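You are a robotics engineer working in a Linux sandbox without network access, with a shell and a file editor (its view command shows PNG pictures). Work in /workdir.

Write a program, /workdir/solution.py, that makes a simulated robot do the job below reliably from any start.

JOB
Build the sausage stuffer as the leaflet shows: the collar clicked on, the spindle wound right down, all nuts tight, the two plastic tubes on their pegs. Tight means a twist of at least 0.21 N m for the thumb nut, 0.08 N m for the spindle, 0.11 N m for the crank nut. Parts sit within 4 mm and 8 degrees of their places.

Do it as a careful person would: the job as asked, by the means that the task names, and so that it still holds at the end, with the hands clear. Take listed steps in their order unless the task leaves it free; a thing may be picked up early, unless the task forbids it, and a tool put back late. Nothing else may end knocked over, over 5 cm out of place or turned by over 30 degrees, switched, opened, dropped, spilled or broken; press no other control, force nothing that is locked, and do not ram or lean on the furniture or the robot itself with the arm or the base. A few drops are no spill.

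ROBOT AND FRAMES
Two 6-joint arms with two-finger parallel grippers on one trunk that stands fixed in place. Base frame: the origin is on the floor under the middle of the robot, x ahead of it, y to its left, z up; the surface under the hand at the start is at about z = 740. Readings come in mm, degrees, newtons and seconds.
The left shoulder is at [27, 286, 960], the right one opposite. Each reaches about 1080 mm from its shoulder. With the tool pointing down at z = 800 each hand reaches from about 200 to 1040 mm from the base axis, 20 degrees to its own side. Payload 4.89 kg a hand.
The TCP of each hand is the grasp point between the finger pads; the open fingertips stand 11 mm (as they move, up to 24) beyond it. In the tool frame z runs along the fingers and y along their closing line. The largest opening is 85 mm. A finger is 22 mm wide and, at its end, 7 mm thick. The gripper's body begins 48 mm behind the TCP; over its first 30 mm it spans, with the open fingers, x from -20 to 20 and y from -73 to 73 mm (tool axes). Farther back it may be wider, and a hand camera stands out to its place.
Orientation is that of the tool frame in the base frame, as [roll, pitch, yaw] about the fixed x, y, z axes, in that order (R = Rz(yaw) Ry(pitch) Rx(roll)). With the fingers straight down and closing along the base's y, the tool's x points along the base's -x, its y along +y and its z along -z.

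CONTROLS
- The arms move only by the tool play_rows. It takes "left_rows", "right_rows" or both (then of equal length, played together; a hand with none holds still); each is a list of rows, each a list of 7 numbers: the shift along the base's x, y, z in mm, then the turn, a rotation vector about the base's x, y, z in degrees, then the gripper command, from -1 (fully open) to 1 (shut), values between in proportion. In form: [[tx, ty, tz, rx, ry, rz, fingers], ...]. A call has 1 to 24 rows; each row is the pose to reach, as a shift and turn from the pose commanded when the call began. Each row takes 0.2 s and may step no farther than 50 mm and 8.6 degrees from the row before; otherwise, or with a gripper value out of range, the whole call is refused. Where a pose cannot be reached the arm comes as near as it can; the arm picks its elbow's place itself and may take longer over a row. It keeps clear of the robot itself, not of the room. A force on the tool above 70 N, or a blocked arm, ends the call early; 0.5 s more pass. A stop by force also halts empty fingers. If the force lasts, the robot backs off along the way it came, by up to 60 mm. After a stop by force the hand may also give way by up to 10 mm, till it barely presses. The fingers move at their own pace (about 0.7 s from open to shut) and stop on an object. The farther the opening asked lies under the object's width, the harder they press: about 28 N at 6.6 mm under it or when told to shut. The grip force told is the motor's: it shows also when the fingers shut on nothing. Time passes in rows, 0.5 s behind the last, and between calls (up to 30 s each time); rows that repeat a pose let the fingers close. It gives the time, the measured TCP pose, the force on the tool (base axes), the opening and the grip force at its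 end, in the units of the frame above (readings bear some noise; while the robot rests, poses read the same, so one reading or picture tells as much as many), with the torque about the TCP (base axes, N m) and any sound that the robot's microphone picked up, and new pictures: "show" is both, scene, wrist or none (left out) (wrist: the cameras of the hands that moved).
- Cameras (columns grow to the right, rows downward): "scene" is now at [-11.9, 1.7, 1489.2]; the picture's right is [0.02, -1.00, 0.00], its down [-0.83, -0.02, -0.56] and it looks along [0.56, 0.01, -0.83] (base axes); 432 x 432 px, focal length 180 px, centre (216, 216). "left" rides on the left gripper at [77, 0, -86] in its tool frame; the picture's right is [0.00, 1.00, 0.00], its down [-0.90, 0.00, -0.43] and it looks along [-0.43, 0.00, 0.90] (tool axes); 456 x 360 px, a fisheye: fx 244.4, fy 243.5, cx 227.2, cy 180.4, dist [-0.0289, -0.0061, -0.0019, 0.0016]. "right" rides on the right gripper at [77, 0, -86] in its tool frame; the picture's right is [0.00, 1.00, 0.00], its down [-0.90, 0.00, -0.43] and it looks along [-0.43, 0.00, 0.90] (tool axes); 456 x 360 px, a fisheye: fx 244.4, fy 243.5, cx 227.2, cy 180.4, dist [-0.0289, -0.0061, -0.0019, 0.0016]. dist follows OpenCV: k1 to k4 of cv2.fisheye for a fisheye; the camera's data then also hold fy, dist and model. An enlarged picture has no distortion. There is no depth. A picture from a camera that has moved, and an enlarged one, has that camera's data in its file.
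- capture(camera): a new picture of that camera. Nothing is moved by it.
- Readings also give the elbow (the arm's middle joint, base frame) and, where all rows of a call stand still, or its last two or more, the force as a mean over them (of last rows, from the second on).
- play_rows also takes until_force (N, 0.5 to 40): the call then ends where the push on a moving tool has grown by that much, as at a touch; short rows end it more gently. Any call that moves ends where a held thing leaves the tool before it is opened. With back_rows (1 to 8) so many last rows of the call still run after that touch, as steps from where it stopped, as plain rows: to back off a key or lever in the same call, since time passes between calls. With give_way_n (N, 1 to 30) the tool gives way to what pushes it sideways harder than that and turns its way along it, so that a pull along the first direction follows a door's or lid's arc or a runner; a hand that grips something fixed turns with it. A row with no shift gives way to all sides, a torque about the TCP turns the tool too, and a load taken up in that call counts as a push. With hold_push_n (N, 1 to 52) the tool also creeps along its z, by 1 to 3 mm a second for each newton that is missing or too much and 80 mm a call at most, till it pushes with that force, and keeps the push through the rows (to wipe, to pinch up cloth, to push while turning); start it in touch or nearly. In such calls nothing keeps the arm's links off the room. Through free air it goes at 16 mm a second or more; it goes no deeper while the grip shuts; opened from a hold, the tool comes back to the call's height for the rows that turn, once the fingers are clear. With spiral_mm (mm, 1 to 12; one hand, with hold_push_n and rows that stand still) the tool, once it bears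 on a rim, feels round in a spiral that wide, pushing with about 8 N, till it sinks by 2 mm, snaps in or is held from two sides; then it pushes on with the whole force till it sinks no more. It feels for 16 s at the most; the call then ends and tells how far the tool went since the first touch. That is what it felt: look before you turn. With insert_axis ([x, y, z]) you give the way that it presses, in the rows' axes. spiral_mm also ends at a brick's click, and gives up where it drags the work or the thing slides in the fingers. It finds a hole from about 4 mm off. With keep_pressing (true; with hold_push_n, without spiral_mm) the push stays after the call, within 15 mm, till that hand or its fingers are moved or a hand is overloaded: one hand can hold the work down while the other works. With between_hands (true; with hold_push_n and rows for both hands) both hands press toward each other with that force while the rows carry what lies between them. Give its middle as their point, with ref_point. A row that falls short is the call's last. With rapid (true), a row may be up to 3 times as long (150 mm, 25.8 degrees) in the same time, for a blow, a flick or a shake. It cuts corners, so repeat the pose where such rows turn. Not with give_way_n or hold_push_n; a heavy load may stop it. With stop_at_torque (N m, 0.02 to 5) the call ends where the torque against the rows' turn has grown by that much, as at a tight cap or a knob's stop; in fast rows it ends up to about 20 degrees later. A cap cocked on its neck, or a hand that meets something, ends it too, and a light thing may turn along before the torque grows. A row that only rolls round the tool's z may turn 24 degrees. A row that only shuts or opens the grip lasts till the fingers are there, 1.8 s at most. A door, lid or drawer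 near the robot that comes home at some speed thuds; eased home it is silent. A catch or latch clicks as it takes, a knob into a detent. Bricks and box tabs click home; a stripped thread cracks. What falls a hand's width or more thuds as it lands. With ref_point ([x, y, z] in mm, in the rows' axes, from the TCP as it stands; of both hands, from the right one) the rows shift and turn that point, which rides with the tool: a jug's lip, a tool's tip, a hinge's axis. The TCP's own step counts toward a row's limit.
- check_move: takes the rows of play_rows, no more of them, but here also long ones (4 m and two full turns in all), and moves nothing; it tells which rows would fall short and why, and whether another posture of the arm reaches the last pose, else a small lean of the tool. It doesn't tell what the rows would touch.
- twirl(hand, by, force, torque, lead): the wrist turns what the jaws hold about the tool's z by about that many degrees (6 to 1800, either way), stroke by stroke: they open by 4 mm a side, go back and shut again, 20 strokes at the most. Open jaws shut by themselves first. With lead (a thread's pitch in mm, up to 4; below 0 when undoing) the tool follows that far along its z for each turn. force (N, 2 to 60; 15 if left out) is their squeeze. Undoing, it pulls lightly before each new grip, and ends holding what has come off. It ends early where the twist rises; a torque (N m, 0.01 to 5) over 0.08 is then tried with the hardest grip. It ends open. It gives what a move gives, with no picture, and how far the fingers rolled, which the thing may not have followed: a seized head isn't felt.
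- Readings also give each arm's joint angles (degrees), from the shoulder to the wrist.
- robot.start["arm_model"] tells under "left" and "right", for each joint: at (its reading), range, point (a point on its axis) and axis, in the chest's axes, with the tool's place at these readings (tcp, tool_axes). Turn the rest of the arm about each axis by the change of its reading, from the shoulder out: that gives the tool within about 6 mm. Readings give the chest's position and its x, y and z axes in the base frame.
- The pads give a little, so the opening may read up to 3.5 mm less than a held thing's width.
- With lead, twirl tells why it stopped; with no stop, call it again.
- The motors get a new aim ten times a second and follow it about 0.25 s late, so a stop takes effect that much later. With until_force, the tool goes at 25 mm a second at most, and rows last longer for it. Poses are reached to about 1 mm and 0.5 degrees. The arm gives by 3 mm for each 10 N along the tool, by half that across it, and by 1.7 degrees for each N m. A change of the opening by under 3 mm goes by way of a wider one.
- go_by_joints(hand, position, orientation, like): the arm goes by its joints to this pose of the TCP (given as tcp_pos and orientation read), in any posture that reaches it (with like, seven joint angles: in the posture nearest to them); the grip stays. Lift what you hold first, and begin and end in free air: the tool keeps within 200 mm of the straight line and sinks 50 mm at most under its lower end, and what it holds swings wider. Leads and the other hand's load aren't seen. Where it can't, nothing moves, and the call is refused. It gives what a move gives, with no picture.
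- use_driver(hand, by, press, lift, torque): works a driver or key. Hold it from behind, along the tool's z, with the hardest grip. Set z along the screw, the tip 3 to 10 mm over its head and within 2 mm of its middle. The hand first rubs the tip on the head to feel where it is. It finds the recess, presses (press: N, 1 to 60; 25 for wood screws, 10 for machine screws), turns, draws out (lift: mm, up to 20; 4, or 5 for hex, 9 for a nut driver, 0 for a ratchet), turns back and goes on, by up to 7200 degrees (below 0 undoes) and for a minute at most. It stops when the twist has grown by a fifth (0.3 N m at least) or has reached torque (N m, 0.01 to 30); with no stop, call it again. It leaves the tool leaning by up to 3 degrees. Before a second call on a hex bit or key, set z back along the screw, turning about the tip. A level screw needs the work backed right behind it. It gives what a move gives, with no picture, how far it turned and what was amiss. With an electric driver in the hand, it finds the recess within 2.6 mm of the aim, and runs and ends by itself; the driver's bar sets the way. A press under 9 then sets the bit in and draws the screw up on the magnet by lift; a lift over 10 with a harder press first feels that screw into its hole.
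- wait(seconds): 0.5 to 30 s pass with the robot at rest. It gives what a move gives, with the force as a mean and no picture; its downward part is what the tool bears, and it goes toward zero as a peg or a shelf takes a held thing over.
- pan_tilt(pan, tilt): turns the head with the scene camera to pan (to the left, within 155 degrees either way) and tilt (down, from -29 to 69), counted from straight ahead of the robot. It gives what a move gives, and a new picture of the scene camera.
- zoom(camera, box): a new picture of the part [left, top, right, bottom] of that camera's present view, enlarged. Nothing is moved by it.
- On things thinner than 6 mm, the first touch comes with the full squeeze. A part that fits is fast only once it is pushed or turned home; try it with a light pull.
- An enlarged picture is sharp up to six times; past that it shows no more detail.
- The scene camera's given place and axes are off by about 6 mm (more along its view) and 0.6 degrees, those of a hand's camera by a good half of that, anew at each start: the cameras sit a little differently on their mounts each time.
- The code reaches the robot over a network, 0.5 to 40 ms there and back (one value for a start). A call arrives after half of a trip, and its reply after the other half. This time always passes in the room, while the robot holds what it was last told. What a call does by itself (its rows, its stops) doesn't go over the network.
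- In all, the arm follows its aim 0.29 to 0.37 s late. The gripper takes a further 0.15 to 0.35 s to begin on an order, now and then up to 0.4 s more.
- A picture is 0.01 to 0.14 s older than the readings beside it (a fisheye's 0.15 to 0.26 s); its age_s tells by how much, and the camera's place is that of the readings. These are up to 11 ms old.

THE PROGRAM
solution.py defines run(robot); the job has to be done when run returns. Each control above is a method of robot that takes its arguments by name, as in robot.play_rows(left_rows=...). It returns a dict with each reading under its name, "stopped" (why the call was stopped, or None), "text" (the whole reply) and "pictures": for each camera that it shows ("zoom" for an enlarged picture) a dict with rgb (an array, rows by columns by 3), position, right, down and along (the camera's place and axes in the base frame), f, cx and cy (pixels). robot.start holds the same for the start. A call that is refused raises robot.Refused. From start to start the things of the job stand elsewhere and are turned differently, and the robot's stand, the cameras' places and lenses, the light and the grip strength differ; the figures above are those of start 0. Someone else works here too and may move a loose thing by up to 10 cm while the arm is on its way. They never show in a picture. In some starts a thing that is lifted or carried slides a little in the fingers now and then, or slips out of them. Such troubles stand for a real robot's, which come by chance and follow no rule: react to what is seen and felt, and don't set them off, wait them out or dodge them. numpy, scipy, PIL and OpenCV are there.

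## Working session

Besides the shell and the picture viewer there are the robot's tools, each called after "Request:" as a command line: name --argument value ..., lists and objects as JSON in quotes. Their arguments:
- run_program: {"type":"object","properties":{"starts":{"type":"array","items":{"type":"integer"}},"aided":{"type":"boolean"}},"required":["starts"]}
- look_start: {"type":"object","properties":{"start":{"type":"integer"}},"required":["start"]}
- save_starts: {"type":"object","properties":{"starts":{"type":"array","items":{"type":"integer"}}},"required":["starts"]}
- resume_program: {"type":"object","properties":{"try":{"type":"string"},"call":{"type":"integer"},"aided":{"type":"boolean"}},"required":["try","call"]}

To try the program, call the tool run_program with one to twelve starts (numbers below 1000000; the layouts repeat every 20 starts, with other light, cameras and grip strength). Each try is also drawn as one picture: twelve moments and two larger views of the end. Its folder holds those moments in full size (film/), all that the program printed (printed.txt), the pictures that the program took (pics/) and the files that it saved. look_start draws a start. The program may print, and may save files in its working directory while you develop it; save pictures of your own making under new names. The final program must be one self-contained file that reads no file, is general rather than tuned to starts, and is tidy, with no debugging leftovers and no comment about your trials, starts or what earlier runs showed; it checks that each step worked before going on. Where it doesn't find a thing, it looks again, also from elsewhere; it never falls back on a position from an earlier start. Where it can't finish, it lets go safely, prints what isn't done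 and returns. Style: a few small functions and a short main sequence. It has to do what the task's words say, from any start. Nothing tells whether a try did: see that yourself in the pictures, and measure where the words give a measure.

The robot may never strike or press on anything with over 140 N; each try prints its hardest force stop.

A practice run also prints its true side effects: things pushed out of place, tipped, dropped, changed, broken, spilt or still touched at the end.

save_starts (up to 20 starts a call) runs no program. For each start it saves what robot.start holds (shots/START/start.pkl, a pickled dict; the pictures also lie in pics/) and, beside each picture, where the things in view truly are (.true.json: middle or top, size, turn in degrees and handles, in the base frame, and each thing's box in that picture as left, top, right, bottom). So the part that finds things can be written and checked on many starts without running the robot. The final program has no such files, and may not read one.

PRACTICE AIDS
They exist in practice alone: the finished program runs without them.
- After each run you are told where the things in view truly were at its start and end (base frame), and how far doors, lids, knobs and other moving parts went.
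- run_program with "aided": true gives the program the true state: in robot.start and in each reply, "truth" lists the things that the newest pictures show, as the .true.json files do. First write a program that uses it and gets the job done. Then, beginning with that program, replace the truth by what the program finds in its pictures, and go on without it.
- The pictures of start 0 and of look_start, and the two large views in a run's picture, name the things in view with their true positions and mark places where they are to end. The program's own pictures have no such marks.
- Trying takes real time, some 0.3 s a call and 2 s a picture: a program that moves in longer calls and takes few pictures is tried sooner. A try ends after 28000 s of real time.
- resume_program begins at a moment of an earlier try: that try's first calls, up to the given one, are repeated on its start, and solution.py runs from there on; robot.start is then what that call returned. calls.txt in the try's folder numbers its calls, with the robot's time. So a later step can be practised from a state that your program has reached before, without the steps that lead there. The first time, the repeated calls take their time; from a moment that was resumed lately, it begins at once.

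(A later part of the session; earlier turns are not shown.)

```bash
cd /workdir; grep -n "EXP start" runs/024_start3/log.txt; awk 'NR>=268' runs/024_start3/log.txt | grep -A70 "EXP start" | cut -c1-330 | sed "s/\[('piston.*//" | head -90
```

```text
309: 269  480.3 EXP start [ 678.3 -182.1  829.3] 25.7 [('piston', None), ('piston seal', None), ('seal plate', None), ('stem collar', None)]
 269  480.3 EXP start [ 678.3 -182.1  829.3] 25.7 
 269  480.3 EXP [{'name': 'stem collar', 'centre': [679.0, -182.0, 807.0], 'size': [27.0, 26.0, 14.0], 'yaw': 84.0, 'tilt': 2, 'foot_top_z': [800.0, 815.0]}]
 270  482.0     2r [0. 0. 0. 0. 0. 0.] l  -> [ 678.3 -182.1  829.2] F [ 0.  -0.7 -0.1] w 33.9 0.0  left_mean force: [-0.09, -0.1, -0.01] right_mean force: [-0.04, -0.03, 0.08]
 271  482.0 EXP dropped [ 678.3 -182.1  829.2] 33.9 
 272  483.3     3r [ 0.  0. -2.  0.  0.  0.] l {'until_force': 4} -> [ 678.8 -182.4  827.3] F [-0.2 -0.6  0.2] w 33.9 0.0  
 273  485.3     2r [0. 0. 0. 0. 0. 0.] l  -> [ 678.9 -182.3  827.4] F [0.1 0.1 0.5] w 25.5 33.5  left_mean force: [-0.08, 0.06, 0.02] right_mean force: [-0.08, -0.04, -0.15]
 274  487.9     wait r {'seconds': 2} -> [ 400.5 -520.1 1088.5] F [-0.4 -0.4 -0.2] w 85.3 0.1  left_mean force: [-0.01, 0.19, 0.11] right_mean force: [-0.2, 0.07, -0.08]
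 275  489.1     3r [0. 0. 8. 0. 0. 0.] l  -> [ 678.6 -181.9  835.3] F [-0.3 -0.3 -0.8] w 25.5 33.6  
 276  491.6     wait r {'seconds': 2} -> [ 400.5 -520.1 1088.5] F [ 0.3 -0.1  0.3] w 85.3 0.2  left_mean force: [0.12, -0.15, -0.1] right_mean force: [0.05, -0.15, -0.04]
 277  491.6 EXP pull after drop [ 678.6 -181.9  835.3] 25.5 
 278  493.7     7r [ 0.  0. -9.  0.  0.  0.] l {'until_force': 4} -> [ 679.1 -182.7  827.2] F [ 0.  -0.1  1.8] w 25.5 33.0  
 279  495.4     8r [ 0.  0. -7.  0.  0.  0.] l {'until_force': 4} -> [ 679.  -182.2  826.2] F [-0.2  1.4  1.5] w 25.5 33.1 STOP stopped in row 6 (left hand): the force on the tool changed by as much as was asked; the commanded pose now lies on the row's line, as far along as the tool got heard: snap stopped in row 6 (left hand):
 280  495.4 EXP touch [ 679.  -182.2  826.2] 25.5 
 281  497.9     wait r {'seconds': 2} -> [ 400.5 -520.1 1088.5] F [-0.5  0.  -0.5] w 85.3 0.1  left_mean force: [0.03, 0.16, 0.11] right_mean force: [-0.07, -0.06, -0.06]
 282  499.2     3r [0. 0. 8. 0. 0. 0.] l  -> [ 678.3 -182.8  832.2] F [ 2.  2. -3.] w 25.5 33.7  
 283  501.7     wait r {'seconds': 2} -> [ 400.6 -520.  1088.5] F [0.1 0.3 0.1] w 85.3 0.1  left_mean force: [1.28, 2.15, -3.1] right_mean force: [0.09, 0.1, -0.03]
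 284  501.7 EXP pull after touch [ 678.3 -182.8  832.2] 25.5 
 285  503.8     7r [ 0.  0. -9.  0.  0.  0.] l {'until_force': 4} -> [ 678.3 -182.1  826.2] F [1.7 1.  1.8] w 25.5 33.6  
 286  506.4     10r [0. 0. 0. 0. 0. 0.] l {'hold_push_n': 15, 'insert_axis': [-0.0, -0.0, -1.0]} -> [ 678.4 -182.2  826.1] F [ 0.5  1.8 14.3] w 25.5 33.4  left_mean force: [-0.45, 2.33, 13.44] right_mean force: [0.21, -0.12, -0.1]
 287  506.4 EXP 15N [ 678.4 -182.2  826.1] 25.5 
 288  509.0     wait r {'seconds': 2} -> [ 400.2 -519.9 1088.7] F [ 0.1 -1.1 -0.3] w 85.3 0.0  left_mean force: [0.64, 1.9, 13.94] right_mean force: [-0.04, 0.04, -0.11]
 289  510.2     3r [0. 0. 8. 0. 0. 0.] l  -> [ 678.1 -181.8  826.2] F [ 2.1 -1.6  4. ] w 25.5 33.2  
 290  512.7     wait r {'seconds': 2} -> [ 400.5 -520.1 1088.5] F [ 0.2  0.6 -0.6] w 85.3 0.1  left_mean force: [1.35, -0.92, 3.68] right_mean force: [-0.1, 0.23, 0.14]
 291  512.7 EXP pull after 15 [ 678.1 -181.8  826.2] 25.5 
 292  514.0     7r [ 0.  0. -9.  0.  0.  0.] l {'until_force': 4} -> [ 678.1 -181.8  826.2] F [ 0.2 -0.2  0.9] w 25.5 32.9 STOP stopped in row 4 (left hand): the force on the tool changed by as much as was asked; the commanded pose now lies on the row's line, as far along as the tool got stopped in row 4 (left hand): the force o
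 293  515.5     2r [0. 0. 0. 0. 0. 0.] l  -> [ 678.1 -181.8  826.1] F [-0.2  0.3  0.2] w 34.0 0.0  left_mean force: [0.15, 0.0, 0.26] right_mean force: [0.08, -0.03, -0.17]
 294  516.5     2r [0. 0. 3. 0. 0. 0.] l  -> [ 676.8 -181.5  829.3] F [-0.3  0.2  0.3] w 34.0 0.0  
 295  518.8     2r [0. 0. 0. 0. 0. 0.] l  -> [ 677.4 -181.2  829.5] F [1.3 2.8 0.3] w 25.7 33.2  left_mean force: [1.11, 1.41, 0.39] right_mean force: [-0.08, 0.1, -0.04]
 296  521.5     10r [0. 0. 0. 0. 0. 0.] l {'hold_push_n': 25, 'insert_axis': [-0.0, -0.0, -1.0]} -> [ 677.6 -181.3  829.1] F [-2.   3.4 24.6] w 25.7 33.2  left_mean force: [-2.01, 3.9, 20.96] right_mean force: [-0.04, -0.11, -0.17]
 297  521.5 EXP 25N [ 677.6 -181.3  829.1] 25.7 
 298  524.0     wait r {'seconds': 2} -> [ 400.  -519.8 1088.9] F [0.3 0.6 0. ] w 85.3 0.1  left_mean force: [-1.72, 4.03, 24.58] right_mean force: [-0.08, 0.06, -0.03]
 299  525.2     3r [0. 0. 8. 0. 0. 0.] l  -> [ 677.9 -181.4  829.2] F [ 0.4  2.3 10.7] w 25.7 33.4  
 300  527.8     wait r {'seconds': 2} -> [ 400.3 -520.  1088.6] F [-0.4  0.2  0.1] w 85.3 0.0  left_mean force: [0.66, 2.01, 10.36] right_mean force: [0.17, -0.01, 0.18]
 301  527.8 EXP pull after 25 [ 677.9 -181.4  829.2] 25.7 
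 302  529.0     7r [ 0.  0. -9.  0.  0.  0.] l {'until_force': 4} -> [ 678.1 -181.6  829.2] F [0.5 0.7 1.2] w 25.7 33.9 STOP stopped in row 3 (left hand): the force on the tool changed by as much as was asked; the commanded pose now lies on the row's line, as far along as the tool got stopped in row 3 (left hand): the force on t
 303  530.4     2r [0. 0. 0. 0. 0. 0.] l  -> [ 677.1 -181.2  829.2] F [-0.3 -0.1  0.2] w 33.6 0.0  left_mean force: [0.15, 0.07, 0.14] right_mean force: [-0.2, 0.16, 0.1]
 304  531.5     2r [ 0.1 -0.1 14.   0.   0.   0. ] l  -> [ 677.4 -181.3  843.1] F [-0.3 -0.4 -0.8] w 34.2 0.1  
 305  532.9     2r [0. 0. 0. 0. 0. 0.] l  -> [ 677.4 -181.3  843.2] F [-0.5 -0.4 -0.6] w 18.9 0.0  left_mean force: [-0.07, -0.2, -0.1] right_mean force: [0.08, 0.03, 0.06]
 306  534.5     5r [  0.   0. -14.   0.   0.   0.] l {'until_force': 4} -> [ 677.4 -180.3  833.7] F [ 0.8 -0.7  1.2] w 18.9 0.1 STOP stopped in row 5 (left hand): the force on the tool changed by as much as was asked; the commanded pose now lies on the row's line, as far along as the tool got stopped in row 5 (left hand): the fo
 307  537.2     10r [0. 0. 0. 0. 0. 0.] l {'hold_push_n': 30, 'insert_axis': [-0.0, -0.0, -1.0]} -> [ 678.2 -180.6  833.1] F [-3.   4.1 28.8] w 19.5 2.2  left_mean force: [-4.37, 4.61, 24.79] right_mean force: [-0.06, -0.06, 0.01]
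 308  540.8     15r [0. 0. 0. 0. 0. 0.] l {'hold_push_n': 52, 'insert_axis': [-0.0, -0.0, -1.0]} -> [ 678.5 -180.9  832.9] F [-8.   9.3 51.3] w 20.9 5.9  left_mean force: [-8.09, 8.7, 49.68] right_mean force: [-0.08, 0.03, 0.0]
 309  540.8 EXP 52N [ 678.5 -180.9  832.9] 20.9 
 310  542.0     2r [0. 0. 3. 0. 0. 0.] l  -> [ 678.4 -181.1  833. ] F [-7.6  7.6 45.8] w 20.4 5.4  
 311  544.4     2r [0. 0. 0. 0. 0. 0.] l  -> [ 679.1 -181.   833.6] F [-0.5 -0.3 -0.4] w 33.7 0.1  left_mean force: [-0.13, -0.32, -0.08] right_mean force: [-0.01, 0.07, 0.11]
 312  545.4     2r [ 0.   0.  -3.4  0.   0.   0. ] l {'until_force': 4} -> [ 678.4 -180.8  821.2] F [1.1 0.9 1.8] w 33.7 0.0 STOP stopped in row 2 (left hand): the force on the tool changed by as much as was asked; the commanded pose now lies on the row's line, as far along as the tool got stopped in row 2 (left hand): the force
 313  547.5     2r [0. 0. 0. 0. 0. 0.] l  -> [ 677.9 -180.9  821.4] F [-0.5  0.5  0.4] w 25.6 33.2  left_mean force: [0.67, 1.17, 0.42] right_mean force: [0.02, 0.27, -0.24]
 314  550.0     wait r {'seconds': 2} -> [ 400.3 -520.4 1088.4] F [-0.5  1.1  0.1] w 85.3 0.0  left_mean force: [0.13, 0.61, 0.05] right_mean force: [0.01, 0.03, -0.02]
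 315  551.2     3r [0. 0. 8. 0. 0. 0.] l  -> [ 677.2 -181.1  828.3] F [ 0.1  1.6 -4. ] w 25.6 33.3  
 316  553.8     wait r {'seconds': 2} -> [ 400.4 -520.3 1088.4] F [ 0.7  0.5 -0.1] w 85.3 0.1  left_mean force: [1.43, 2.49, -3.03] right_mean force: [0.06, 0.09, -0.04]
 317  553.8 EXP pull after 52 [ 677.2 -181.1  828.3] 25.6 
 318  555.8     7r [ 0.  0. -9.  0.  0.  0.] l {'until_force': 4} -> [ 677.6 -180.6  821.1] F [-1.7  1.4  1.9] w 25.6 33.0  
 319  557.3     2r [0. 0. 0. 0. 0. 0.] l  -> [ 677.9 -180.3  820.8] F [1.7 0.7 2.1] w 33.6 0.1  left_mean force: [0.42, 0.83, 1.81] right_mean force: [-0.21, 0.17, 0.05]
 320  559.1     6r [ 0.3 -0.3 60.   0.   0.   0. ] l  -> [ 676.3 -180.3  878.6] F [-0.2  0.5 -0.7] w 34.0 0.1  
 320  559.1 > locate collar
 322  563.1     16r [23.8  4.4 56.  -3.4 -8.2 75.2] l  -> [ 701.8 -176.1  935.4] F [ 0.4 -1.  -0.2] w 39.9 0.1  left_mean force: [-0.16, -0.08, -0.05] right_mean force: [-0.25, 0.26, -0.17]
 325  568.3     22r [ -27.6  -27.    -0.8    0.1    0.1 -120.1] l  -> [ 673.5 -203.4  935.1] F [ 0.3  0.7 -1.1] w 39.9 0.0  left_mean force: [0.2, 0.01, -0.05] right_mean force: [-0.25, -0.13, -0.01]
 326  568.3 fit#77 measure COLLAR sup 0.67 moved [-1.1  1.   0.1  2.4  2.3 -2. ] at [ 678.2 -181.1  794.4] tilt 3.3
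 326  568.3 fit#78 measure COLLAR sup 0.67 moved [-1.1  0.8 -4.1  1.5  2.3 -0.5] at [ 678.2 -181.2  794.2] tilt 2.7
 326  568.3 fit#79 measure COLLAR sup 0.67 moved [-1.   0.9 -4.9  2.2  2.  -1.2] at [ 678.3 -181.1  794.4] tilt 3.0
 326  568.3 fit#80 measure COLLAR sup 0.56 moved [-1.  -0.9 -6.1 -6.2  0.3 -1.8] at [ 678.3 -182.9  796.1] tilt 6.2
 326  568.3 done collar [-1.   0.9  0.1] tilt 3.0 120s cpu 3
```

```bash
cd /workdir; cat src/e_robot.py src/f_things.py
```

```text
# ---------------------------------------------------------------- room to move

def fingertip(opening):
    """How far the fingertips stand beyond the TCP."""
    return np.sqrt(57 ** 2 - (opening / 2 - 5) ** 2) - 32.5


ACROSS = turn("xyz", 90, 0, 90)
WRIST = (block("black", 40, 84, 0, 0, -100, -48, spacing=4), rod("black", (38, -150), (38, -100), spacing=5),
         block("black", 24, 28, -43, 0, -122, -83, spacing=4))
HOUSING = Model(block("black", 60, 28, 65, 0, -112, -80, spacing=4))


@functools.cache
def gripper(opening):
    inner, tip = opening / 2, fingertip(opening)
    pad = [(inner, tip), (inner + 7, tip), (inner + 7, tip - 38), (inner, tip - 38)]
    back = [(inner + 6, tip - 6), (inner + 13.5, tip - 9), (inner + 13.5, tip - 38), (inner + 6, tip - 38)]
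    links = [(inner, tip - 38), (inner + 18, tip - 36), (inner + 30, tip - 45), (max(inner + 30, 62), -64),
             (68, -92), (12, -92), (12, -48)]
    return Model(*WRIST, *(Solid("black", np.multiply(outline, (side, 1)), span=(-half, half), at=ACROSS, spacing=fine)
                           for outline, half, fine in ((pad, 11, 2), (back, 7.5, 3), (links, 19.5, 4))
                           for side in SIDES))


class Terrain:
    """The height of the things on the table, in cells of 1 mm."""
    CORNER, SIZE = np.array([100, -900]), (1100, 1700)

    def __init__(self, shapes, table):
        self.heights, self.grown = np.zeros(self.SIZE, np.uint16), {}
        self.table = table
        for model, pose in shapes:
            points = apply(pose, model.skin)
            np.maximum.at(self.heights, self.cells(points), (10 * (points[:, 2] - table)).clip(0).astype(np.uint16))

    def cells(self, points):
        return tuple(np.rint(points[:, :2] - self.CORNER).astype(int).clip(0, np.subtract(self.SIZE, 1)).T)

    def room(self, points, margin):
        """How far the points could sink, with everything grown sideways by the margin."""
        if margin not in self.grown:
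            kernel = cv2.getStructuringElement(cv2.MORPH_ELLIPSE if 2 < margin < 10 else cv2.MORPH_RECT,
                                               (2 * margin + 1,) * 2)
            self.grown[margin] = cv2.dilate(self.heights, kernel)
        return (points[:, 2] - self.table - self.grown[margin][self.cells(points)] / 10).min()


class Arm:
    """The joints of one arm."""
    SPARE = (10, 10, -1, 3, 10, 10, 6)
    BALL = 60 * unit(np.array([way for way in itertools.product((-1, 0, 1), repeat=3) if any(way)], float))

    def __init__(self, start, name):
        chain, chest = start["arm_model"][name], pose_of(start["chest position"], np.transpose(start["chest axes"]))
        self.rest, self.limits = np.array(chain["at"]), np.array(chain["range"])
        self.points, self.axes = apply(chest, chain["point"]), np.array(chain["axis"]) @ chest[:3, :3].T
        self.tool = chest @ pose_of(chain["tcp"], np.transpose(chain["tool_axes"]))
        self.shoulder = self.points[0]

    def forward(self, joints):
        """The tool's pose, and a point and the axis of each joint."""
        carried, points, axes = np.eye(4), [], []
        for point, axis, change in zip(self.points, self.axes, joints - self.rest):
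            points.append(apply(carried, point))
            axes.append(carried[:3, :3] @ axis)
            turned = cv2.Rodrigues(axis * np.radians(change))[0]
            carried = carried @ pose_of(point - turned @ point, turned)
        return carried @ self.tool, np.array(points), np.array(axes)

    def inverse(self, pose):
        """The joint angles for a pose, or None if it is not comfortably within reach."""
        joints = self.rest.copy()
        for _ in range(25):
            tool, points, axes = self.forward(joints)
            error = step_to(tool, pose)
            if norm(error) < 0.2:
                joints[6] = (joints[6] + 180) % 360 - 180
                spare = np.minimum(joints - self.limits[:, 0], self.limits[:, 1] - joints)
                return joints if (spare >= self.SPARE).all() and 25 < joints[5] < 155 else None
            jacobian = np.hstack([np.radians(np.cross(axes, tool[:3, 3] - points)), axes]).T
            step = np.linalg.lstsq(jacobian, error, rcond=None)[0]
            joints += step * min(1, 25 / np.abs(step[:6]).max())
        return None

    def skin(self, joints):
        """Points round the forearm and the wrist."""
        tool, points, _ = self.forward(joints)
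        points = np.vstack([points[3:6], apply(tool, (0, 0, -230))])
        middles = np.vstack([np.linspace(a, b, int(norm(b - a) / 40) + 2) for a, b in zip(points, points[1:])])
        return (middles[:, None] + self.BALL).reshape(-1, 3)


# ---------------------------------------------------------------- a hand

class Trouble(Exception):
    """Something did not go as planned."""


def between(start, end, pace=45.0, swing=8.0):
    """Poses that lead straight from one pose to another, in steps of at most `pace` mm and `swing` degrees."""
    step = step_to(start, end)
    count = int(max(norm(step[:3]) / pace, norm(step[3:]) / swing)) + 1
    return [nudged(start, step * k / count) for k in range(1, count + 1)]


class Hand:
    """One arm with its gripper and its camera."""
    SIGHT = turn("y", -10)

    def __init__(self, robot, name):
        self.robot, self.name, self.side = robot, name, 1 if name == "left" else -1
        self.arm, self.lens = Arm(robot.start, name), robot.start["pictures"][name]
        self.read(robot.start)
        self.mount, self.error = inv(self.pose) @ camera_pose(self.lens), np.zeros(7)
        self.asked, self.white = self.opening, None
        self.load = self.grip = self.held = None

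    def read(self, reply):
        position, orientation, self.opening, self.force, self.joints = (
            np.array(reply[f"{self.name}_{key}"])[()]
            for key in ("tcp_pos", "orientation", "opening", "wrist_force", "joint angles"))
        self.pose = shift(*position) @ turn("xyz", *orientation)
        self.stopped, self.report = reply["stopped"], reply["text"]

    def rows(self, origin, poses):
        command = float(np.clip(1 - self.asked / 42.5, -1, 1))
        steps = np.array([step_to(origin, pose) for pose in poses])
        for before, step in zip(steps, steps[1:]):
            step[3:] = min(step[3:], step[3:] - 360 * unit(step[3:]), key=lambda turned: norm(turned - before[3:]))
        return {f"{self.name}_rows": [[*step.tolist(), command] for step in steps]}

    def reaches(self, poses):
        """Whether the robot itself agrees that the arm can go through the poses."""
        some = poses[::-(len(poses) // 24 + 1)][::-1]
        try:
            return "fall short" not in self.robot.check_move(**self.rows(self.pose, some))["text"]
        except self.robot.Refused:
            return False

    def play(self, poses, **options):
        """Goes through the poses, and tells whether it got to the last."""
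        origin = self.pose
        for first in range(0, len(poses), 24):
            batch = poses[first:first + 24]
            self.read(self.robot.play_rows(**self.rows(origin, batch), **options))
            if self.load and abs(self.opening - self.held) > min(5, 0.6 * self.held):
                self.load.last_seen, self.load = self.pose @ self.load.in_hand, None
                raise Trouble("it has slipped out of the fingers")
            if self.stopped:
                return False
            if "hold_push_n" not in options and norm(step_to(self.pose, batch[-1])) > 8:
                raise Trouble(f"the {self.name} hand fell short of its aim")
            origin = batch[-1]
        return True

    def move(self, goal, pace=45.0, **options):
        return self.play(between(self.pose, goal, pace), **options)

    def slide(self, way, pace, **options):
        return self.move(shift(*way) @ self.pose, pace, **options)

    def press(self, way, force, rows=6, **options):
        self.play([self.pose] * rows, hold_push_n=force, insert_axis=unit(way).tolist(), **options)

    def roll(self, joint, **options):
        """Turns the tool about its own axis until the last joint reads so."""
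        change = joint - self.joints[6]
        steps = np.linspace(0, change, int(abs(change) / 20) + 2)[1:]
        return self.play([self.pose @ turn("z", a) for a in steps], **options)

    def twirl(self, **options):
        """Turns what the fingers hold, stroke by stroke. Returns how far, and whether it has become tight."""
        reply = self.robot.twirl(hand=self.name, **options)
        self.read(reply)
        self.asked = self.opening
        return float(reply["fingers rolled"]), "rose to the torque" in (self.stopped or "")

    def settle(self, goal, point=np.zeros(3), axis=None):
        """Corrects the pose until a point of the tool lies on the line through its goal along the axis."""
        axis = goal[:3, 2] if axis is None else axis
        for attempt in range(6):
            miss = apply(goal, point) - apply(self.pose, point)
            askew = norm(step_to(self.pose, goal)[3:]) > 0.45 + 0.1 * attempt
            if not askew and norm(np.cross(miss, axis)) < 0.4 + 0.05 * attempt and abs(miss @ axis) < 2:
                return
            self.follow(between(self.pose, goal if askew else shift(*miss) @ self.pose, 8))

    def follow(self, poses):
        if not self.play(poses):
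            raise Trouble(f"the {self.name} hand was stopped: {self.stopped}")

    def fingers(self, opening):
        self.asked = opening
        self.play([self.pose] * 2)

    def skin(self, pose):
        """Points on the gripper and on what it holds."""
        skins = [gripper(round(self.opening)).skin, HOUSING.skin]
        if self.load:
            skins.append(apply(self.load.in_hand, self.load.model.skin))
        return apply(pose, np.vstack(skins)[::5])

    def route(self, goal, terrain, *then):
        """Poses that lead up, across and down to the goal, clear of the terrain; None if there are none.

        The arm must also be able to go on through the poses `then`.
        """
        for height in min(self.pose[2, 3], goal[2, 3]) + np.arange(0, 400, 20):
            ends = [shift(z=max(height - pose[2, 3], 0)) @ pose for pose in (self.pose, goal)]
            if min(terrain.room(self.skin(pose), 20) for pose in ends) < 12:
                continue
            first, last = (self.arm.inverse(pose) for pose in ends)
            if last is None:
                return None
            first = self.joints if first is None else first
            postures = np.linspace(first, last, int(np.abs(last - first).max() / 1.5) + 2)
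            across = [self.arm.forward(joints)[0] for joints in postures]
            if all(terrain.room(np.vstack([self.skin(pose), self.arm.skin(joints)]), 20) > 11
                   for pose, joints in zip(across[::2], postures[::2])):
                route = [*between(self.pose, ends[0]), *thinned(across), *between(ends[1], goal)]
                return [*route, goal, goal] if self.reaches([*route, *then]) else None
        return None

    def travel(self, goal, terrain):
        route = self.route(goal, terrain)
        if route is None:
            raise Trouble(f"the {self.name} hand finds no way")
        self.follow(route)

    def vantage(self, point, distance, bearing, tilt):
        """The pose from which the camera sees the point past the fingers, looking along the bearing."""
        axes = turn("z", bearing) @ turn("y", -tilt) @ DOWN @ inv(self.SIGHT)
        return shift(*point) @ axes @ shift(*(-self.mount[:3, 3] - distance * self.SIGHT[:3, 2]))

    def view(self, point, radius):
        """An enlarged picture of what lies within the radius of the point."""
        lens, local = self.lens, apply(inv(self.pose @ self.mount), point)
        off_axis = np.radians(angle(local, UP))
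        bent = off_axis * np.polyval([*lens["dist"][::-1], 1], off_axis ** 2)
        size = np.array(lens["rgb"].shape[1::-1])
        half = np.clip(lens["f"] * np.arctan(radius / norm(local)), size[0] / 12, size[1] / 2)
        middle = np.clip([lens["cx"], lens["cy"]] + lens["f"] * bent * unit(local[:2]), half, size - half)
        picture = self.robot.zoom(camera=self.name, box=[*(middle - half), *(middle + half)])["pictures"]["zoom"]
        screens = [(gripper(round(self.opening)), self.pose)]
        if self.load:
            screens.append((self.load.model, self.pose @ self.load.in_hand))
        return View({**picture, "position": apply(self.pose, self.mount[:3, 3])}, self.error, screens)


def thinned(poses):
    """As few of the poses as keep each step within what a row may take."""
    kept = poses[:1]
    for pose, following in zip(poses[1:], poses[2:]):
        if len(between(kept[-1], following)) > 1:
            kept.append(pose)
    return kept + poses[-1:]


# ---------------------------------------------------------------- the parts, their grips and their places

ROUND = range(0, 360, 15)
UPRIGHT = np.eye(4)
LEANS = (0, 15, -15, 30, -30, 45, -45, 60, -60, 75, -75, 90, -90)


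@dataclasses.dataclass(eq=False)
class Grip:
    """The tool's pose on a part, the opening that it comes with and the part's width there."""
    pose: np.ndarray
    opening: float
    width: float
    cost: float
    firm: bool      # whether it will do for putting the part in
    grope: float    # how much farther the fingertips feel for the ground, round a thin part

    @property
    def holding(self):
        return max(self.width - 9, 0)

    @property
    def parting(self):
        return self.width + 7


def grips(width, point, depths, leans=(0,), spins=(0,), flips=(0,), cost=0.0, firm=True, about=UPRIGHT, grope=0.0):
    """Grips whose fingertips reach so deep beyond a point of the part, leaned about the line on which they close."""
    return [Grip(about @ turn("z", spin) @ shift(*point) @ turn("y", lean) @ turn("z", flip) @ DOWN
                 @ shift(z=depth - fingertip(width)), width + gap, width, cost + more + 1.5 * rank, firm, grope)
            for rank, depth in enumerate(depths) for lean in leans for spin in spins for flip in flips
            for gap, more in ((14, 0), (7, 1.5))]


def leaned(width, point, depths=(4, 0), leans=LEANS, cost=6.0, firm=False, **options):
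    """Second-best grips, for a part that has fallen over or lies where a straight one is not to be had."""
    return grips(width, point, depths, leans, cost=cost, firm=firm, **options)


def lying(*degrees):
    return [turn("y", degree) for degree in degrees]


@dataclasses.dataclass(eq=False)
class Thing:
    name: str
    model: Model
    pose: np.ndarray = None


@dataclasses.dataclass(eq=False)
class Part(Thing):
    side: int = 1                   # the board on which to look first, and the hand that puts it in
    home: np.ndarray = None         # its holder on that board
    rests: tuple = (UPRIGHT,)       # the ways in which it may lie, the best first
    turns: tuple = ROUND            # turns about its z that leave it the same
    grips: list = ()
    host: Thing = None              # the thing that guides it
    seat: np.ndarray = None         # its place, from the host's axis and the table; it goes in along its -z
    entry: float = 0.0              # how far from its place it first meets the others
    drop: float = 0.0               # how far above its place the fingers let it go, or its thread begins
    pitch: float = 0.0
    torque: float = 0.0
    sag: float = 0.0                # how far it may tilt until the next part holds it
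    in_hand: np.ndarray = None
    last_seen: np.ndarray = None
    fast: bool = False              # whether it has clicked or become tight
    placed: bool = False


def leaflet_parts(base):
    """The parts in the order of the leaflet."""
    both = (0, 180)

    def plastic_tube(name, model, width, side):
        return Part(name, model, side=-1, rests=(UPRIGHT, *lying(-98)), host=base, seat=shift(-68, 73 * side, DECK),
                    entry=15.5, grips=grips(width, (0, 0, 84.7), [26]) + leaned(width, (0, 0, 48), (4, 1), firm=True))

    barrel = Part("barrel", BARREL, turns=(0,), host=base, seat=shift(z=DECK), entry=16.5,
                  grips=grips(3.5, (0, 44, 84.7), [28], spins=ROUND, flips=both))
    piston = Part("piston", PISTON, home=shift(112.7, 74.4, 8), rests=(UPRIGHT, *lying(-111)), host=barrel,
                  seat=shift(z=20), entry=81, grips=grips(15.7, (0, 0, 91.6), [26]) + leaned(15.7, (0, 0, 55)))
    bridge = Part("bridge", BRIDGE, side=-1, rests=(UPRIGHT, *lying(90)), turns=both, host=base, seat=shift(z=141.2),
                  entry=30, grips=[grip for y in range(-60, 61, 20) for grip in
                                   grips(29.8, (y, 0, 11.7), (9.5, 7, 5), spins=[90], cost=abs(y) / 15)]
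                  + grips(26.8, (0, 0, 18.8), [6], spins=range(0, 180, 30), cost=6))
    spindle = Part("spindle", SPINDLE, side=-1, rests=(UPRIGHT, *lying(-83)), host=bridge, seat=shift(z=113.6),
                   entry=46.6, drop=46.6, pitch=12, torque=0.2,
                   grips=grips(29.3, (0, 0, 75), [12]) + leaned(29.3, (0, 0, 68)))
    return [
        barrel,
        Part("steel tube", STEEL_TUBE, home=shift(-47.5, -106, 26) @ SPOUTWARD, rests=(*lying(-95), UPRIGHT),
             host=barrel, seat=shift(-49.5, 0, 34) @ SPOUTWARD, entry=22,
             grips=grips(20, (0, 0, 50), [6.5], [90], flips=both) + leaned(20, (0, 0, 55), flips=both)),
        Part("fork", FORK, home=shift(21, -85.7, 8), rests=(*lying(90), UPRIGHT), turns=both, host=base,
             seat=shift(-57.65, 0, DECK), entry=20,
             grips=grips(58.8, (0, 0, 57.6), [12]) + leaned(58.8, (0, 0, 46), (0, -4), firm=True)),
        piston,
        Part("seal", SEAL, host=barrel, seat=shift(z=27.4), entry=73.5, drop=72,
             grips=grips(8.5, (0, 37.4, 7.8), [5], flips=both)
             + leaned(8.5, (0, 37.4, 4), (1, -1), LEANS[1:5], flips=both)),
        Part("seal plate", PLATE, host=piston, seat=shift(z=37), entry=74.5, drop=18.5,
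             grips=grips(27.7, (0, 0, 17.8), [9]) + leaned(27.7, (0, 0, 13), (3,), LEANS[1:5])),
        Part("collar", COLLAR, rests=(UPRIGHT, *lying(-90)), host=piston, seat=shift(z=55), entry=56.5, drop=5,
             grips=grips(26.6, (0, 0, 13.6), (8, 6)) + leaned(26.6, (0, 0, 6.8), (2, -1), LEANS[1:])),
        *(Part("spacer", SPACER, side=-1, home=shift(125.3, 76.7 + 27.5 * side, 8), rests=(*lying(-90), UPRIGHT),
               host=base, seat=shift(0, ROD_Y * side, DECK), entry=155.3,
               grips=grips(15.8, (0, 0, 124.7), [28]) + leaned(15.8, (0, 0, 85), (0, -2), firm=True))
          for side in SIDES),
        bridge,
        *(Part("washer", WASHER, side=-1, home=shift(-19.5, 76.7 + 27.5 * side, 16), host=base,
               seat=shift(0, ROD_Y * side, 153), entry=18.5, drop=3.5,
               grips=grips(21, (0, 0, 0), [2]) + grips(21, (0, 0, 0), [-0.6], cost=1.5, grope=2.5))
          for side in SIDES),
        *(Part("thumb nut", THUMB_NUT, side=-1, rests=(UPRIGHT, *lying(-35, -90)), host=base,
               seat=shift(0, ROD_Y * side, 155.9), entry=15.5, drop=7, pitch=1, torque=0.32,
               grips=grips(29.4, (0, 0, 14.6), (9, 7)) + leaned(29.4, (0, 0, 9.6), leans=LEANS[1:])) for side in SIDES),
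        spindle,
        Part("crank", CRANK, side=-1, rests=(UPRIGHT, turn("x", 90), turn("x", -90)), turns=(0,), host=spindle,
             seat=shift(z=188.6) @ turn("z", -90), entry=11.6, sag=7,
             grips=grips(26.6, (0, 0, 11.5), (9, 7), flips=both) + grips(24, (25, 0, 11.5), (9, 7), flips=both, cost=2)
             + leaned(24, (25, 0, 6), (3, 0), LEANS[1:5], flips=both)
             + leaned(17.8, (0, 0, 34), [12], [0], about=shift(60.2), spins=range(0, 360, 30))
             + leaned(17.8, (0, 0, 34), about=shift(60.2), spins=(90, 270), cost=9)),
        Part("crank nut", CRANK_NUT, side=-1, rests=(UPRIGHT, *lying(-90)), host=spindle, seat=shift(z=200.1),
             entry=11.2, drop=7, pitch=1, torque=0.17,
             grips=grips(25.9, (0, 0, 15.8), (12, 9)) + leaned(25.9, (0, 0, 8), (3, 0), LEANS[1:])),
        plastic_tube("white tube", WHITE_TUBE, 14.8, 1),
        plastic_tube("black tube", BLACK_TUBE, 10.1, -1)]


SEARCH_ORDER = (BARREL, PISTON, SEAL, PLATE, STEEL_TUBE, FORK, COLLAR, BRIDGE, CRANK, SPACER, BLACK_TUBE, THUMB_NUT,
                CRANK_NUT, WASHER, WHITE_TUBE, SPINDLE)
```

```bash
cd /workdir; cat src/g_bench.py src/h_choosing.py src/b_parts.py
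```

```text
# ---------------------------------------------------------------- what stands where

TABLE = 740.0
FLAT = np.array([3, 3, 0, 0, 0, 10])
ON_TABLE = np.array([30, 30, 0.01, 0.01, 0.01, 30])
CLUTTER = Model(block("white", 700, 1300, 0, 0, 135, 140, spacing=12))
BODY, SPOUT = (Model(solid) for solid in BARREL.solids)
SEEN = 0.3


def spun(rest, angles=ROUND):
    return [turn("z", a) @ rest for a in angles]


def best_place(model, attitudes, middle, reach, levels, clues, grain, slack):
    candidates = scan(model, attitudes, middle[:2] - reach, middle[:2] + reach, levels, clues, grain)
    return max((climb(model, pose, clues, slack) for pose in candidates), key=lambda found: found[0])


def whiteness(views):
    return np.percentile(np.vstack([view.rgb[::4, ::4].reshape(-1, 3) for view in views]), 80, axis=0)


class Bench:
    """The hands and all that is known of the table."""

    def __init__(self, robot):
        self.robot, self.table = robot, TABLE
        self.hands = {1: Hand(robot, "left"), -1: Hand(robot, "right")}
        self.base, self.leaflet = Thing("base", BASE), Thing("leaflet", LEAFLET)
        self.boards = {1: Thing("left board", LEFT_BOARD), -1: Thing("right board", RIGHT_BOARD)}
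        self.unseen = Thing("what has not been seen yet", CLUTTER, shift(600, 0, TABLE))
        self.parts = leaflet_parts(self.base)

    def shapes(self, *without):
        things = [self.base, self.leaflet, *self.boards.values(), *self.parts]
        return [(thing.model, thing.pose) for thing in things if thing.pose is not None and thing not in without]

    def terrain(self, *without):
        unseen = [] if self.unseen.pose is None else [(self.unseen.model, self.unseen.pose)]
        return Terrain(self.shapes(*without) + unseen, self.table)

    def park(self, hand):
        goal = shift(400, 520 * hand.side, self.table + 350) @ DOWN
        if norm(step_to(hand.pose, goal)) > 10:
            hand.travel(goal, self.terrain())

    def use(self, side):
        self.park(self.hands[-side])
        return self.hands[side]

    def side_of(self, point, usual):
        """The side of the hand that works at a point: near the base, the usual one."""
        return 1 if point[1] - self.base.pose[1, 3] + 110 * usual > 0 else -1

    def holder(self):
        return next((hand for hand in self.hands.values() if hand.load), None)

    def look(self, hand, point, radius, distance, bearing, tilt):
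        """A view of the point from about this distance, bearing and tilt."""
        terrain, natural = self.terrain(), heading(point - hand.arm.shoulder)
        offset = (bearing - natural + 180) % 360 - 180
        for share, farther, lean in itertools.product((1, 0.75, 0.5, 0.25, 0), (0, 50, -50, 100), (0, 10, -10, 20)):
            pose = hand.vantage(point, distance + farther, natural + share * offset, tilt + lean)
            if terrain.room(hand.skin(pose), 20) > 12 and hand.arm.inverse(pose) is not None:
                if route := hand.route(pose, terrain):
                    hand.follow(route)
                    return hand.view(point, radius)
        raise Trouble(f"the {hand.name} hand finds no place to look from")

    def look_around(self, hand, point, radius, tilt, asides=(-45, 45)):
        """Views of what lies within the radius of the point, from several sides."""
        natural = heading(point - hand.arm.shoulder)
        return [self.look(hand, point, radius, 185 + radius, natural + aside, tilt)
                for aside in sorted(asides, reverse=bool(hand.joints[6] < 0))]

    def clues(self, hand, views, *without):
        grounds = [(thing.model, thing.pose) for thing in (self.base, *self.boards.values()) if thing.pose is not None]
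        shapes = self.shapes(self.base, *self.boards.values(), *without) + [(Model(*BASE.solids[1:]), self.base.pose)]
        return [Clues(view, hand.white, grounds, shapes) for view in views]

    def overlook(self):
        """Finds the base and the leaflet with the head camera."""
        def zoom(point, half):
            middle = View(self.robot.capture(camera="scene")["pictures"]["scene"]).project(point)
            return View(self.robot.zoom(camera="scene", box=[*(middle - half), *(middle + half)])["pictures"]["zoom"])

        middle = np.array([600, -50, self.table])
        wide = zoom(middle, 125)
        clues = [Clues(wide, whiteness([wide]))]
        _, pose = best_place(BASE, spun(UPRIGHT, range(0, 360, 10)), middle, (280, 400), [self.table], clues, 8, FLAT)
        close = [Clues(zoom(apply(pose, BASE.middle), 50), whiteness([wide]))]
        _, self.base.pose = max((climb(BASE, pose @ turn("z", a), close, FLAT) for a in (0, 90, 180, 270)),
                                key=lambda found: found[0])
        clues[0].explain(self.shapes())
        _, self.leaflet.pose = best_place(LEAFLET, spun(UPRIGHT, range(-12, 13, 3)), self.base.pose[:3, 3] + (300, 0, 0),
                                          (150, 250), [self.table], clues, 6, FLAT)

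    def calibrate(self, hand):
        """Measures the hand camera's error, the base and the leaflet in views from all round."""
        middle, rough = self.base.pose[:3, 3] + 40 * UP, self.base.pose
        views = [self.look(hand, middle, 135, distance, bearing * hand.side, tilt) for distance, bearing, tilt
                 in ((400, 50, 25), (300, 0, 40), (380, -30, 10), (330, -70, 38), (400, -130, 20))]
        hand.white = whiteness(views)
        clues = [Clues(view, hand.white) for view in views[::2]]
        _, pose = best_place(BASE, [shift(*-rough[:3, 3]) @ rough @ turn("z", a) for a in (0, 180)], middle, 30,
                             [self.table], clues, 3, FLAT)
        self.base.pose, hand.error = calibrate(BASE, pose, views)
        self.table = self.base.pose[2, 3]
        self.leaflet.pose, _ = fit(LEAFLET, shift(*(self.base.pose - rough)[:3, 3]) @ self.leaflet.pose, views,
                                   self.shapes(self.leaflet), ON_TABLE, (15, 8, 5, 3))

    def survey(self, hand):
        """Finds the board on this hand's side and the parts on and round it."""
        board, middle = self.boards[hand.side], self.base.pose[:3, 3] + (-10, 285 * hand.side, 10)
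        views = [self.look(hand, middle, 310, 520, bearing * hand.side, 28) for bearing in (-45, 30, 105)]
        _, pose = best_place(board.model, spun(UPRIGHT, range(-12, 13, 3)), middle, 120, [self.table],
                             [Clues(view, hand.white, (), self.shapes()) for view in views], 5, FLAT)
        board.pose, _ = fit(board.model, pose, views, self.shapes(), ON_TABLE, (5, 3, 1.5, 0.8))
        clues = self.clues(hand, views)
        for part in sorted(self.parts, key=lambda part: SEARCH_ORDER.index(part.model)):
            if part.side == hand.side:
                home = None if part.home is None else board.pose @ part.home
                self.find(part, views, clues, board.pose[:3, 3] + (40, 0, 0), (280, 330), home)
                for clue in clues:
                    clue.explain([(part.model, part.pose)])

    def find(self, part, views, clues, middle, reach, home=None):
        """Looks for a part in its holder, and else anywhere within reach of the middle, however it may lie."""
        model, score = BODY if part.model is BARREL else part.model, -np.inf
        if home is not None:
            score, pose = climb(model, home, clues, np.array([1, 1, 1, 2, 2, 2]))
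        for rest in part.rests if score < 0.15 else ():
            if score < 1.9:
                same = rest is UPRIGHT and (model is BODY or part.turns is ROUND)
                span = 180 if rest is UPRIGHT and 180 in part.turns else 360
                attitudes = spun(rest, [0] if same else np.arange(0, span, min(15, 550 / model.radius)))
                found = best_place(model, attitudes, middle, reach, self.table + np.array([0, 8, 16]), clues,
                                   3 if same else 5, np.array([3, 3, 3, 10, 10, 10]))
                score, pose = found if found[0] > score else (score, pose)
        part.pose, _ = fit(model, pose, views, self.shapes(part), reaches=(2, 1.2, 0.8))
        if model is BODY:
            part.pose = best_turn(SPOUT, part.pose, views, [*self.shapes(part), (BODY, part.pose)], range(0, 360, 4))

    def search(self, part, last_seen):
        """Finds one likely place for a lost part after another: near where it was, then all over the table."""
        regions = [(last_seen, 130), (self.boards[part.side].pose, 300), (self.base.pose, 200),
                   (self.boards[-part.side].pose, 300)]
        for pose, reach in regions:
            part.pose, middle = None, np.r_[pose[:2, 3], self.table + 10]
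            hand = self.use(self.side_of(middle, part.side))
            views = self.look_around(hand, middle, reach + 20, 28, (-70, 0, 70))
            self.find(part, views, self.clues(hand, views), middle, reach)
            yield [part.pose]

    def measure(self, hand, part, views, guesses):
        """Fits the part to close views, starting from some guesses at its pose. Tells whether it is there."""
        others, clues = self.shapes(part), self.clues(hand, views, part)
        fits = [fit(part.model, pose, views, others) for pose in guesses]
        if max(support for _, support in fits) < 0.5:
            fits.append(fit(part.model, climb(part.model, guesses[0], clues)[1], views, others))
        pose, support = max(fits, key=lambda found: found[1])
        among_others = norm((pose - self.base.pose)[:2, 3]) < 110
        if (support > SEEN and coloured(part.model, pose, views, others, hand.white)
                and (among_others or rate(part.model, pose[None], clues)[0] > 0.2)):
            part.pose = pose
            return True
        return False

    def follow_base(self, hand):
        """Finds the base anew, with all that has been built on it."""
        before, built = self.base.pose, [part for part in self.parts if part.placed]
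        views = self.look_around(hand, before[:3, 3], 260, 28, (-70, 0, 70))
        clues = [Clues(view, hand.white) for view in views]
        _, pose = best_place(BASE, spun(shift(*-before[:3, 3]) @ before, range(-60, 61, 6)), before[:3, 3], 130,
                             [self.table], clues, 5, FLAT)
        shapes = [(part.model, pose @ inv(before) @ part.pose) for part in built]
        self.base.pose, _ = fit(BASE, pose, views, shapes, ON_TABLE)
        for part in built:
            part.pose = self.base.pose @ inv(before) @ part.pose


# ---------------------------------------------------------------- choosing grips and places

MARGINS = (1, 2, 3, 5, 8, 12)


@dataclasses.dataclass(eq=False)
class Place:
    """A pose for a part, the way out of it, and the heights at which the part enters it and is let go."""
    pose: np.ndarray
    out: np.ndarray
    entry: float
    drop: float
    cost: float = 0.0
    final: bool = True

    def above(self, height):
        return shift(*height * self.out) @ self.pose

    def height(self, pose):
        return (pose - self.pose)[:3, 3] @ self.out

    def misfit(self, pose):
        """How far a pose lies beside the way in (mm) and is tilted (degrees)."""
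        return norm(np.cross((pose - self.pose)[:3, 3], self.out)), angle(pose[:3, 2], self.pose[:3, 2])


def seats(bench, part):
    """The part's place on the thing that guides it, in all the turns that leave it the same."""
    host, front = part.host, heading(bench.base.pose[:, 0])
    period = {BASE: 360, BARREL: 360, SPINDLE: 90}.get(host.model, 1)
    front += (heading(host.pose[:, 0]) - front + period / 2) % period - period / 2
    axis = apply(host.pose, (0, 0, host.model.middle[2]))
    seat = shift(*axis[:2], bench.table) @ turn("z", front) @ part.seat
    return [Place(seat @ turn("z", a), seat[:3, 2], part.entry, part.drop) for a in part.turns]


def free_spots(bench, part):
    """A few spots on the boards with room for the part, and how awkward each is."""
    points = np.vstack([apply(pose, model.skin) for model, pose in bench.shapes(part)])
    standing = KDTree(points[points[:, 2] > bench.table + 10, :2])
    radius, found = part.model.radius, []
    grid = list(itertools.product(np.arange(radius - 150, 150 - radius, 8), np.arange(radius - 130, 130 - radius, 8), [8]))
    spots = np.vstack([apply(board.pose, grid) for board in bench.boards.values()])
    room = standing.query(spots[:, :2])[0] - radius
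    costs = 3 * np.log(40 / room.clip(1, 40)) + (np.abs(spots[:, 0] - 560) - 120).clip(0) / 15
    costs += 3 * (part.side * (spots[:, 1] - bench.base.pose[1, 3]) < 0) + np.abs(spots[:, 1]) / 500
    for k in np.argsort(costs):
        if room[k] > 3 and len(found) < 3 and all(norm(spots[k] - spot) > 70 for spot, _ in found):
            found.append((spots[k], costs[k]))
    return found


def sidings(bench, part):
    """Places where the part can be put down for a while, to be out of the way or to be gripped anew."""
    places = []
    for (spot, cost), (rank, rest) in itertools.product(free_spots(bench, part), enumerate(part.rests)):
        flips = (0, 180) if 180 in part.turns and rest is not UPRIGHT else (0,)
        places += [Place(shift(*spot) @ attitude @ resting(part.model, rest) @ turn("z", flip), UP, 4, 0,
                         10 + 8 * rank + cost, False) for attitude in spun(UPRIGHT) for flip in flips]
    return places


def with_slack(part, places):
    """The places, and those that allow it also with the part let go higher up, in case it has slid in the fingers."""
    slacks = {True: (0, 3, 6) if part.drop and not part.pitch else (0,), False: (0, 3, 8, 20)}
    return [dataclasses.replace(place, drop=place.drop + slack, cost=place.cost + slack * (1 if place.final else 3))
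            for place in places for slack in slacks[place.final]]


def leaning(tool):
    tilt = angle(tool[:3, 2], -UP)
    return (tilt / 40) ** 2 if tilt < 70 else np.inf


def crowding(terrain, tool, opening):
    """How close the gripper comes to anything beside it, at this pose and on the straight way to it: 0 at best."""
    skin = np.vstack([gripper(round(opening)).skin[::2], HOUSING.skin])
    points = apply(tool, skin) - np.outer(np.clip(-skin[:, 2] / 10, 0, 8), UP)
    if tool[2, 2] > -0.99:
        points = np.vstack([points - back * tool[:3, 2] for back in (0, 8, 20, 40)])
    margins = list(itertools.takewhile(lambda margin: terrain.room(points, margin) > 0.4, MARGINS))
    return 3 * np.log(MARGINS[-1] / margins[-1]) if margins else np.inf


def strain(hand, terrain, tool, way):
    """How little the arm likes a pose, and to back away from it by the way: 0 at best."""
    postures = [hand.arm.inverse(end) for end in (tool, shift(*way) @ tool)]
    if any(joints is None for joints in postures) or terrain.room(hand.arm.skin(postures[0]), 12) < 5:
        return np.inf
    return (postures[0][6] / 90) ** 2


def destinations(hand, terrain, grip, in_hand, places):
    """The places, best first, for a part that is held so."""
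    to_tool = inv(in_hand)
    return best_first([(place.above(place.drop) @ to_tool, place) for place in places if grip.firm or not place.final],
                      lambda tool, place: place.cost + leaning(tool),
                      lambda tool, place: crowding(terrain, tool, max(grip.width, grip.parting)),
                      lambda tool, place: strain(hand, terrain, tool, (place.entry - place.drop + 20) * place.out))


def approaches(hand, terrain, part, places):
    """The ways, best first, in which the hand can grip the part and bring it to one of the places."""
    least = [min((place.cost for place in places if firm or not place.final), default=np.inf) for firm in (0, 1)]

    @functools.cache
    def onward(grip):
        return next(destinations(hand, terrain, grip, inv(grip.pose), places), (None, np.inf))[1] - least[grip.firm]

    twins = [part.pose @ turn("z", a) for a in part.turns]
    return best_first([(twin @ grip.pose, grip) for twin in twins for grip in part.grips],
                      lambda tool, grip: grip.cost + leaning(tool) + least[grip.firm],
                      lambda tool, grip: onward(grip),
                      lambda tool, grip: crowding(terrain, tool, max(grip.opening, grip.width)),
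                      lambda tool, grip: strain(hand, terrain, tool, 60 * UP))


def squared(part):
    """The pose of a round part, turned about its axis so that its x points as far up as it can."""
    if part.turns is not ROUND:
        return part.pose
    return part.pose @ turn("z", heading(part.pose[2, :2] + 0.02 * part.pose[0, :2]))


def loose_near(bench, part, poses, reach):
    """The other loose parts within reach of this one at some poses, the nearest first."""
    tree = KDTree(np.vstack([apply(pose, part.model.skin[::10]) for pose in poses]))
    gaps = {other: tree.query(apply(other.pose, other.model.skin[::10]))[0].min()
            for other in bench.parts if other is not part and not other.placed and other.pose is not None}
    return sorted((other for other in gaps if gaps[other] < reach), key=gaps.get)


def in_the_way(bench, part):
    seat = seats(bench, part)[0]
    return loose_near(bench, part, [seat.pose, seat.above(seat.entry + 18)], 12)


def neighbours(bench, part):
    return loose_near(bench, part, [part.pose], 70)


# ---------------------------------------------------------------- the things of the job

DECK = 16.0
ROD_Y = 74.0
SIDES = (1, -1)
SPOUTWARD = turn("y", -90)


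def tube(colour, radius):
    return Model(Solid(colour, [(11.3, 0), (17.8, 0), (17.8, 2.8), (13.8, 2.8), (13.8, 22.8), (radius, 32.8),
                                (radius, 84.7), (radius - 1.5, 84.7), (radius - 1.5, 32.8), (11.3, 22)]))


def guide(side):
    return [(x, side * y) for x, y in ((-63.9, 22.2), (-63.9, 33.7), (-51.4, 33.7), (-51.4, 22.2), (-54.8, 22.2),
                                       (-54.8, 30.6), (-60.5, 30.6), (-60.5, 22.2))]


def board(rails, *holders):
    return Model(Solid("wood", oblong(320, 278.5, rounding=8), span=(0, 8), spacing=4), *holders,
                 *(block("wood", length, 7, x, y + apart * side, 8, 16, spacing=3)
                   for length, x, y, apart in rails for side in SIDES))


BASE = Model(
    Solid("red", oblong(183, 195.1, rounding=14), span=(0.5, DECK), spacing=4),
    Solid("red", circle(51.05, first=-166.4, last=166.4) + circle(46, first=164.9, last=-164.9), span=(DECK, 32.2)),
    *(Solid("red", guide(side), span=(DECK, 36)) for side in SIDES),
    *(rod("red", (10.5, DECK), (10.5, 31.3), at=shift(-68, 73 * side)) for side in SIDES),
    *(rod("steel", (3.9, DECK), (3.9, 169.8), (3, 171.2), at=shift(0, ROD_Y * side)) for side in SIDES))
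BARREL = Model(Solid("steel", [(0, 0), (45, 0), (45, 84.7), (43, 84.7), (43, 2.5), (0, 2.5)], spacing=3),
               sleeve("steel", 8.9, 10.2, 44, 71.2, at=shift(z=17.7) @ SPOUTWARD))
STEEL_TUBE, WHITE_TUBE, BLACK_TUBE = tube("steel", 10), tube("white", 7.4), tube("black", 5.05)
FORK = Model(Solid("black", [(-29.4, 0), (-14.9, 0), (-14.9, 34.2), (14.9, 34.2), (14.9, 0), (29.4, 0), (29.4, 57.6),
                             (-29.4, 57.6)], span=(-1.85, 1.85), at=turn("xyz", 90, 0, 90)))
PISTON = Model(rod("white", (40.9, 0), (40.9, 7.4), (33, 7.4), (33, 15), (7.85, 15), (7.85, 90.5), (6.9, 91.6)))
SEAL = Model(sleeve("blue", 33.7, 41.2, 0, 7.8))
PLATE = Model(Solid("steel", [(9, 0), (38.6, 0), (38.6, 2.7), (13.85, 2.7), (13.85, 17.8), (9, 17.8)]))
COLLAR = Model(sleeve("black", 8.55, 13.3, 0, 13.6, spacing=1.5))
SPACER = Model(sleeve("steel", 4.75, 7.9, 0, 124.7))
BRIDGE = Model(Solid("red", oblong(29.8, 175.8), circle(9), *(circle(4.6, 0, ROD_Y * side) for side in SIDES),
                     span=(0, 11.7)),
               sleeve("brass", 7.9, 13.4, 1, 18.8))
WASHER = Model(sleeve("steel", 5.1, 10.5, 0, 2.9, spacing=1.2))
THUMB_NUT = Model(Solid("brass", [(4.75, 0), (7.6, 0), (7.6, 4.7), (14.7, 4.7), (14.7, 14.6), (4.75, 14.6)], spacing=1.5))
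SPINDLE = Model(rod("steel", (6.8, 0), (6.8, 61), (14.65, 61), (14.65, 75)),
                Solid("steel", oblong(9.6, 9.6), span=(75, 86.6), spacing=1),
                rod("steel", (2.75, 86.6), (2.75, 97.6), spacing=1.2))
CRANK = Model(Solid("red", circle(6.3, -7.5, 7, 86, 180) + circle(6.3, -7.5, -7, 180, 274) + circle(7, 62.5, -2.3, -86, 0)
                    + circle(7, 62.5, 2.3, 0, 86), oblong(11.6, 11.6), span=(0, 11.5), spacing=1.5),
              rod("black", (6.3, 11.5), (8.4, 23.2), (9.2, 41.6), (8.4, 43.7), (7, 45.2), at=shift(60.2)))
CRANK_NUT = Model(rod("black", (13, 0), (12.9, 13.6), (11.3, 15.8), spacing=1.5))
LEFT_BOARD = board([(92, -93.2, 73.8, 29.7), (73, 9.4, 73.8, 25.2)], block("wood", 7, 16, -118, -106, 8, 15),
                   *(block("wood", 9, 4, -49, -106 + 13.5 * side, 8, 12) for side in SIDES),
                   *(block("wood", 6, 12, 21 + 5.5 * side, y, 8, 20) for y in (-64, -108) for side in SIDES))
RIGHT_BOARD = board([(30, -19.8, 76.7, 27.5), (41, 50.8, 34.2, 44.9), (34, -23.5, -65.1, 25)],
                    *(rod("wood", (9.5, 8), (9.5, 24), at=shift(125.1, y)) for y in (-35.4, -105.2)),
                    *(rod("wood", (3.5, 8), (3.5, 24), at=shift(125.3, 76.7 + 27.5 * side)) for side in SIDES),
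                    sleeve("wood", 7.6, 13, 8, 32.8, at=shift(45.5, -105.5)))
LEAFLET = Model(Solid("white", oblong(424, 304, 0, 152), span=(-2, 0), at=turn("xyz", 60, 0, -90), spacing=6))
```

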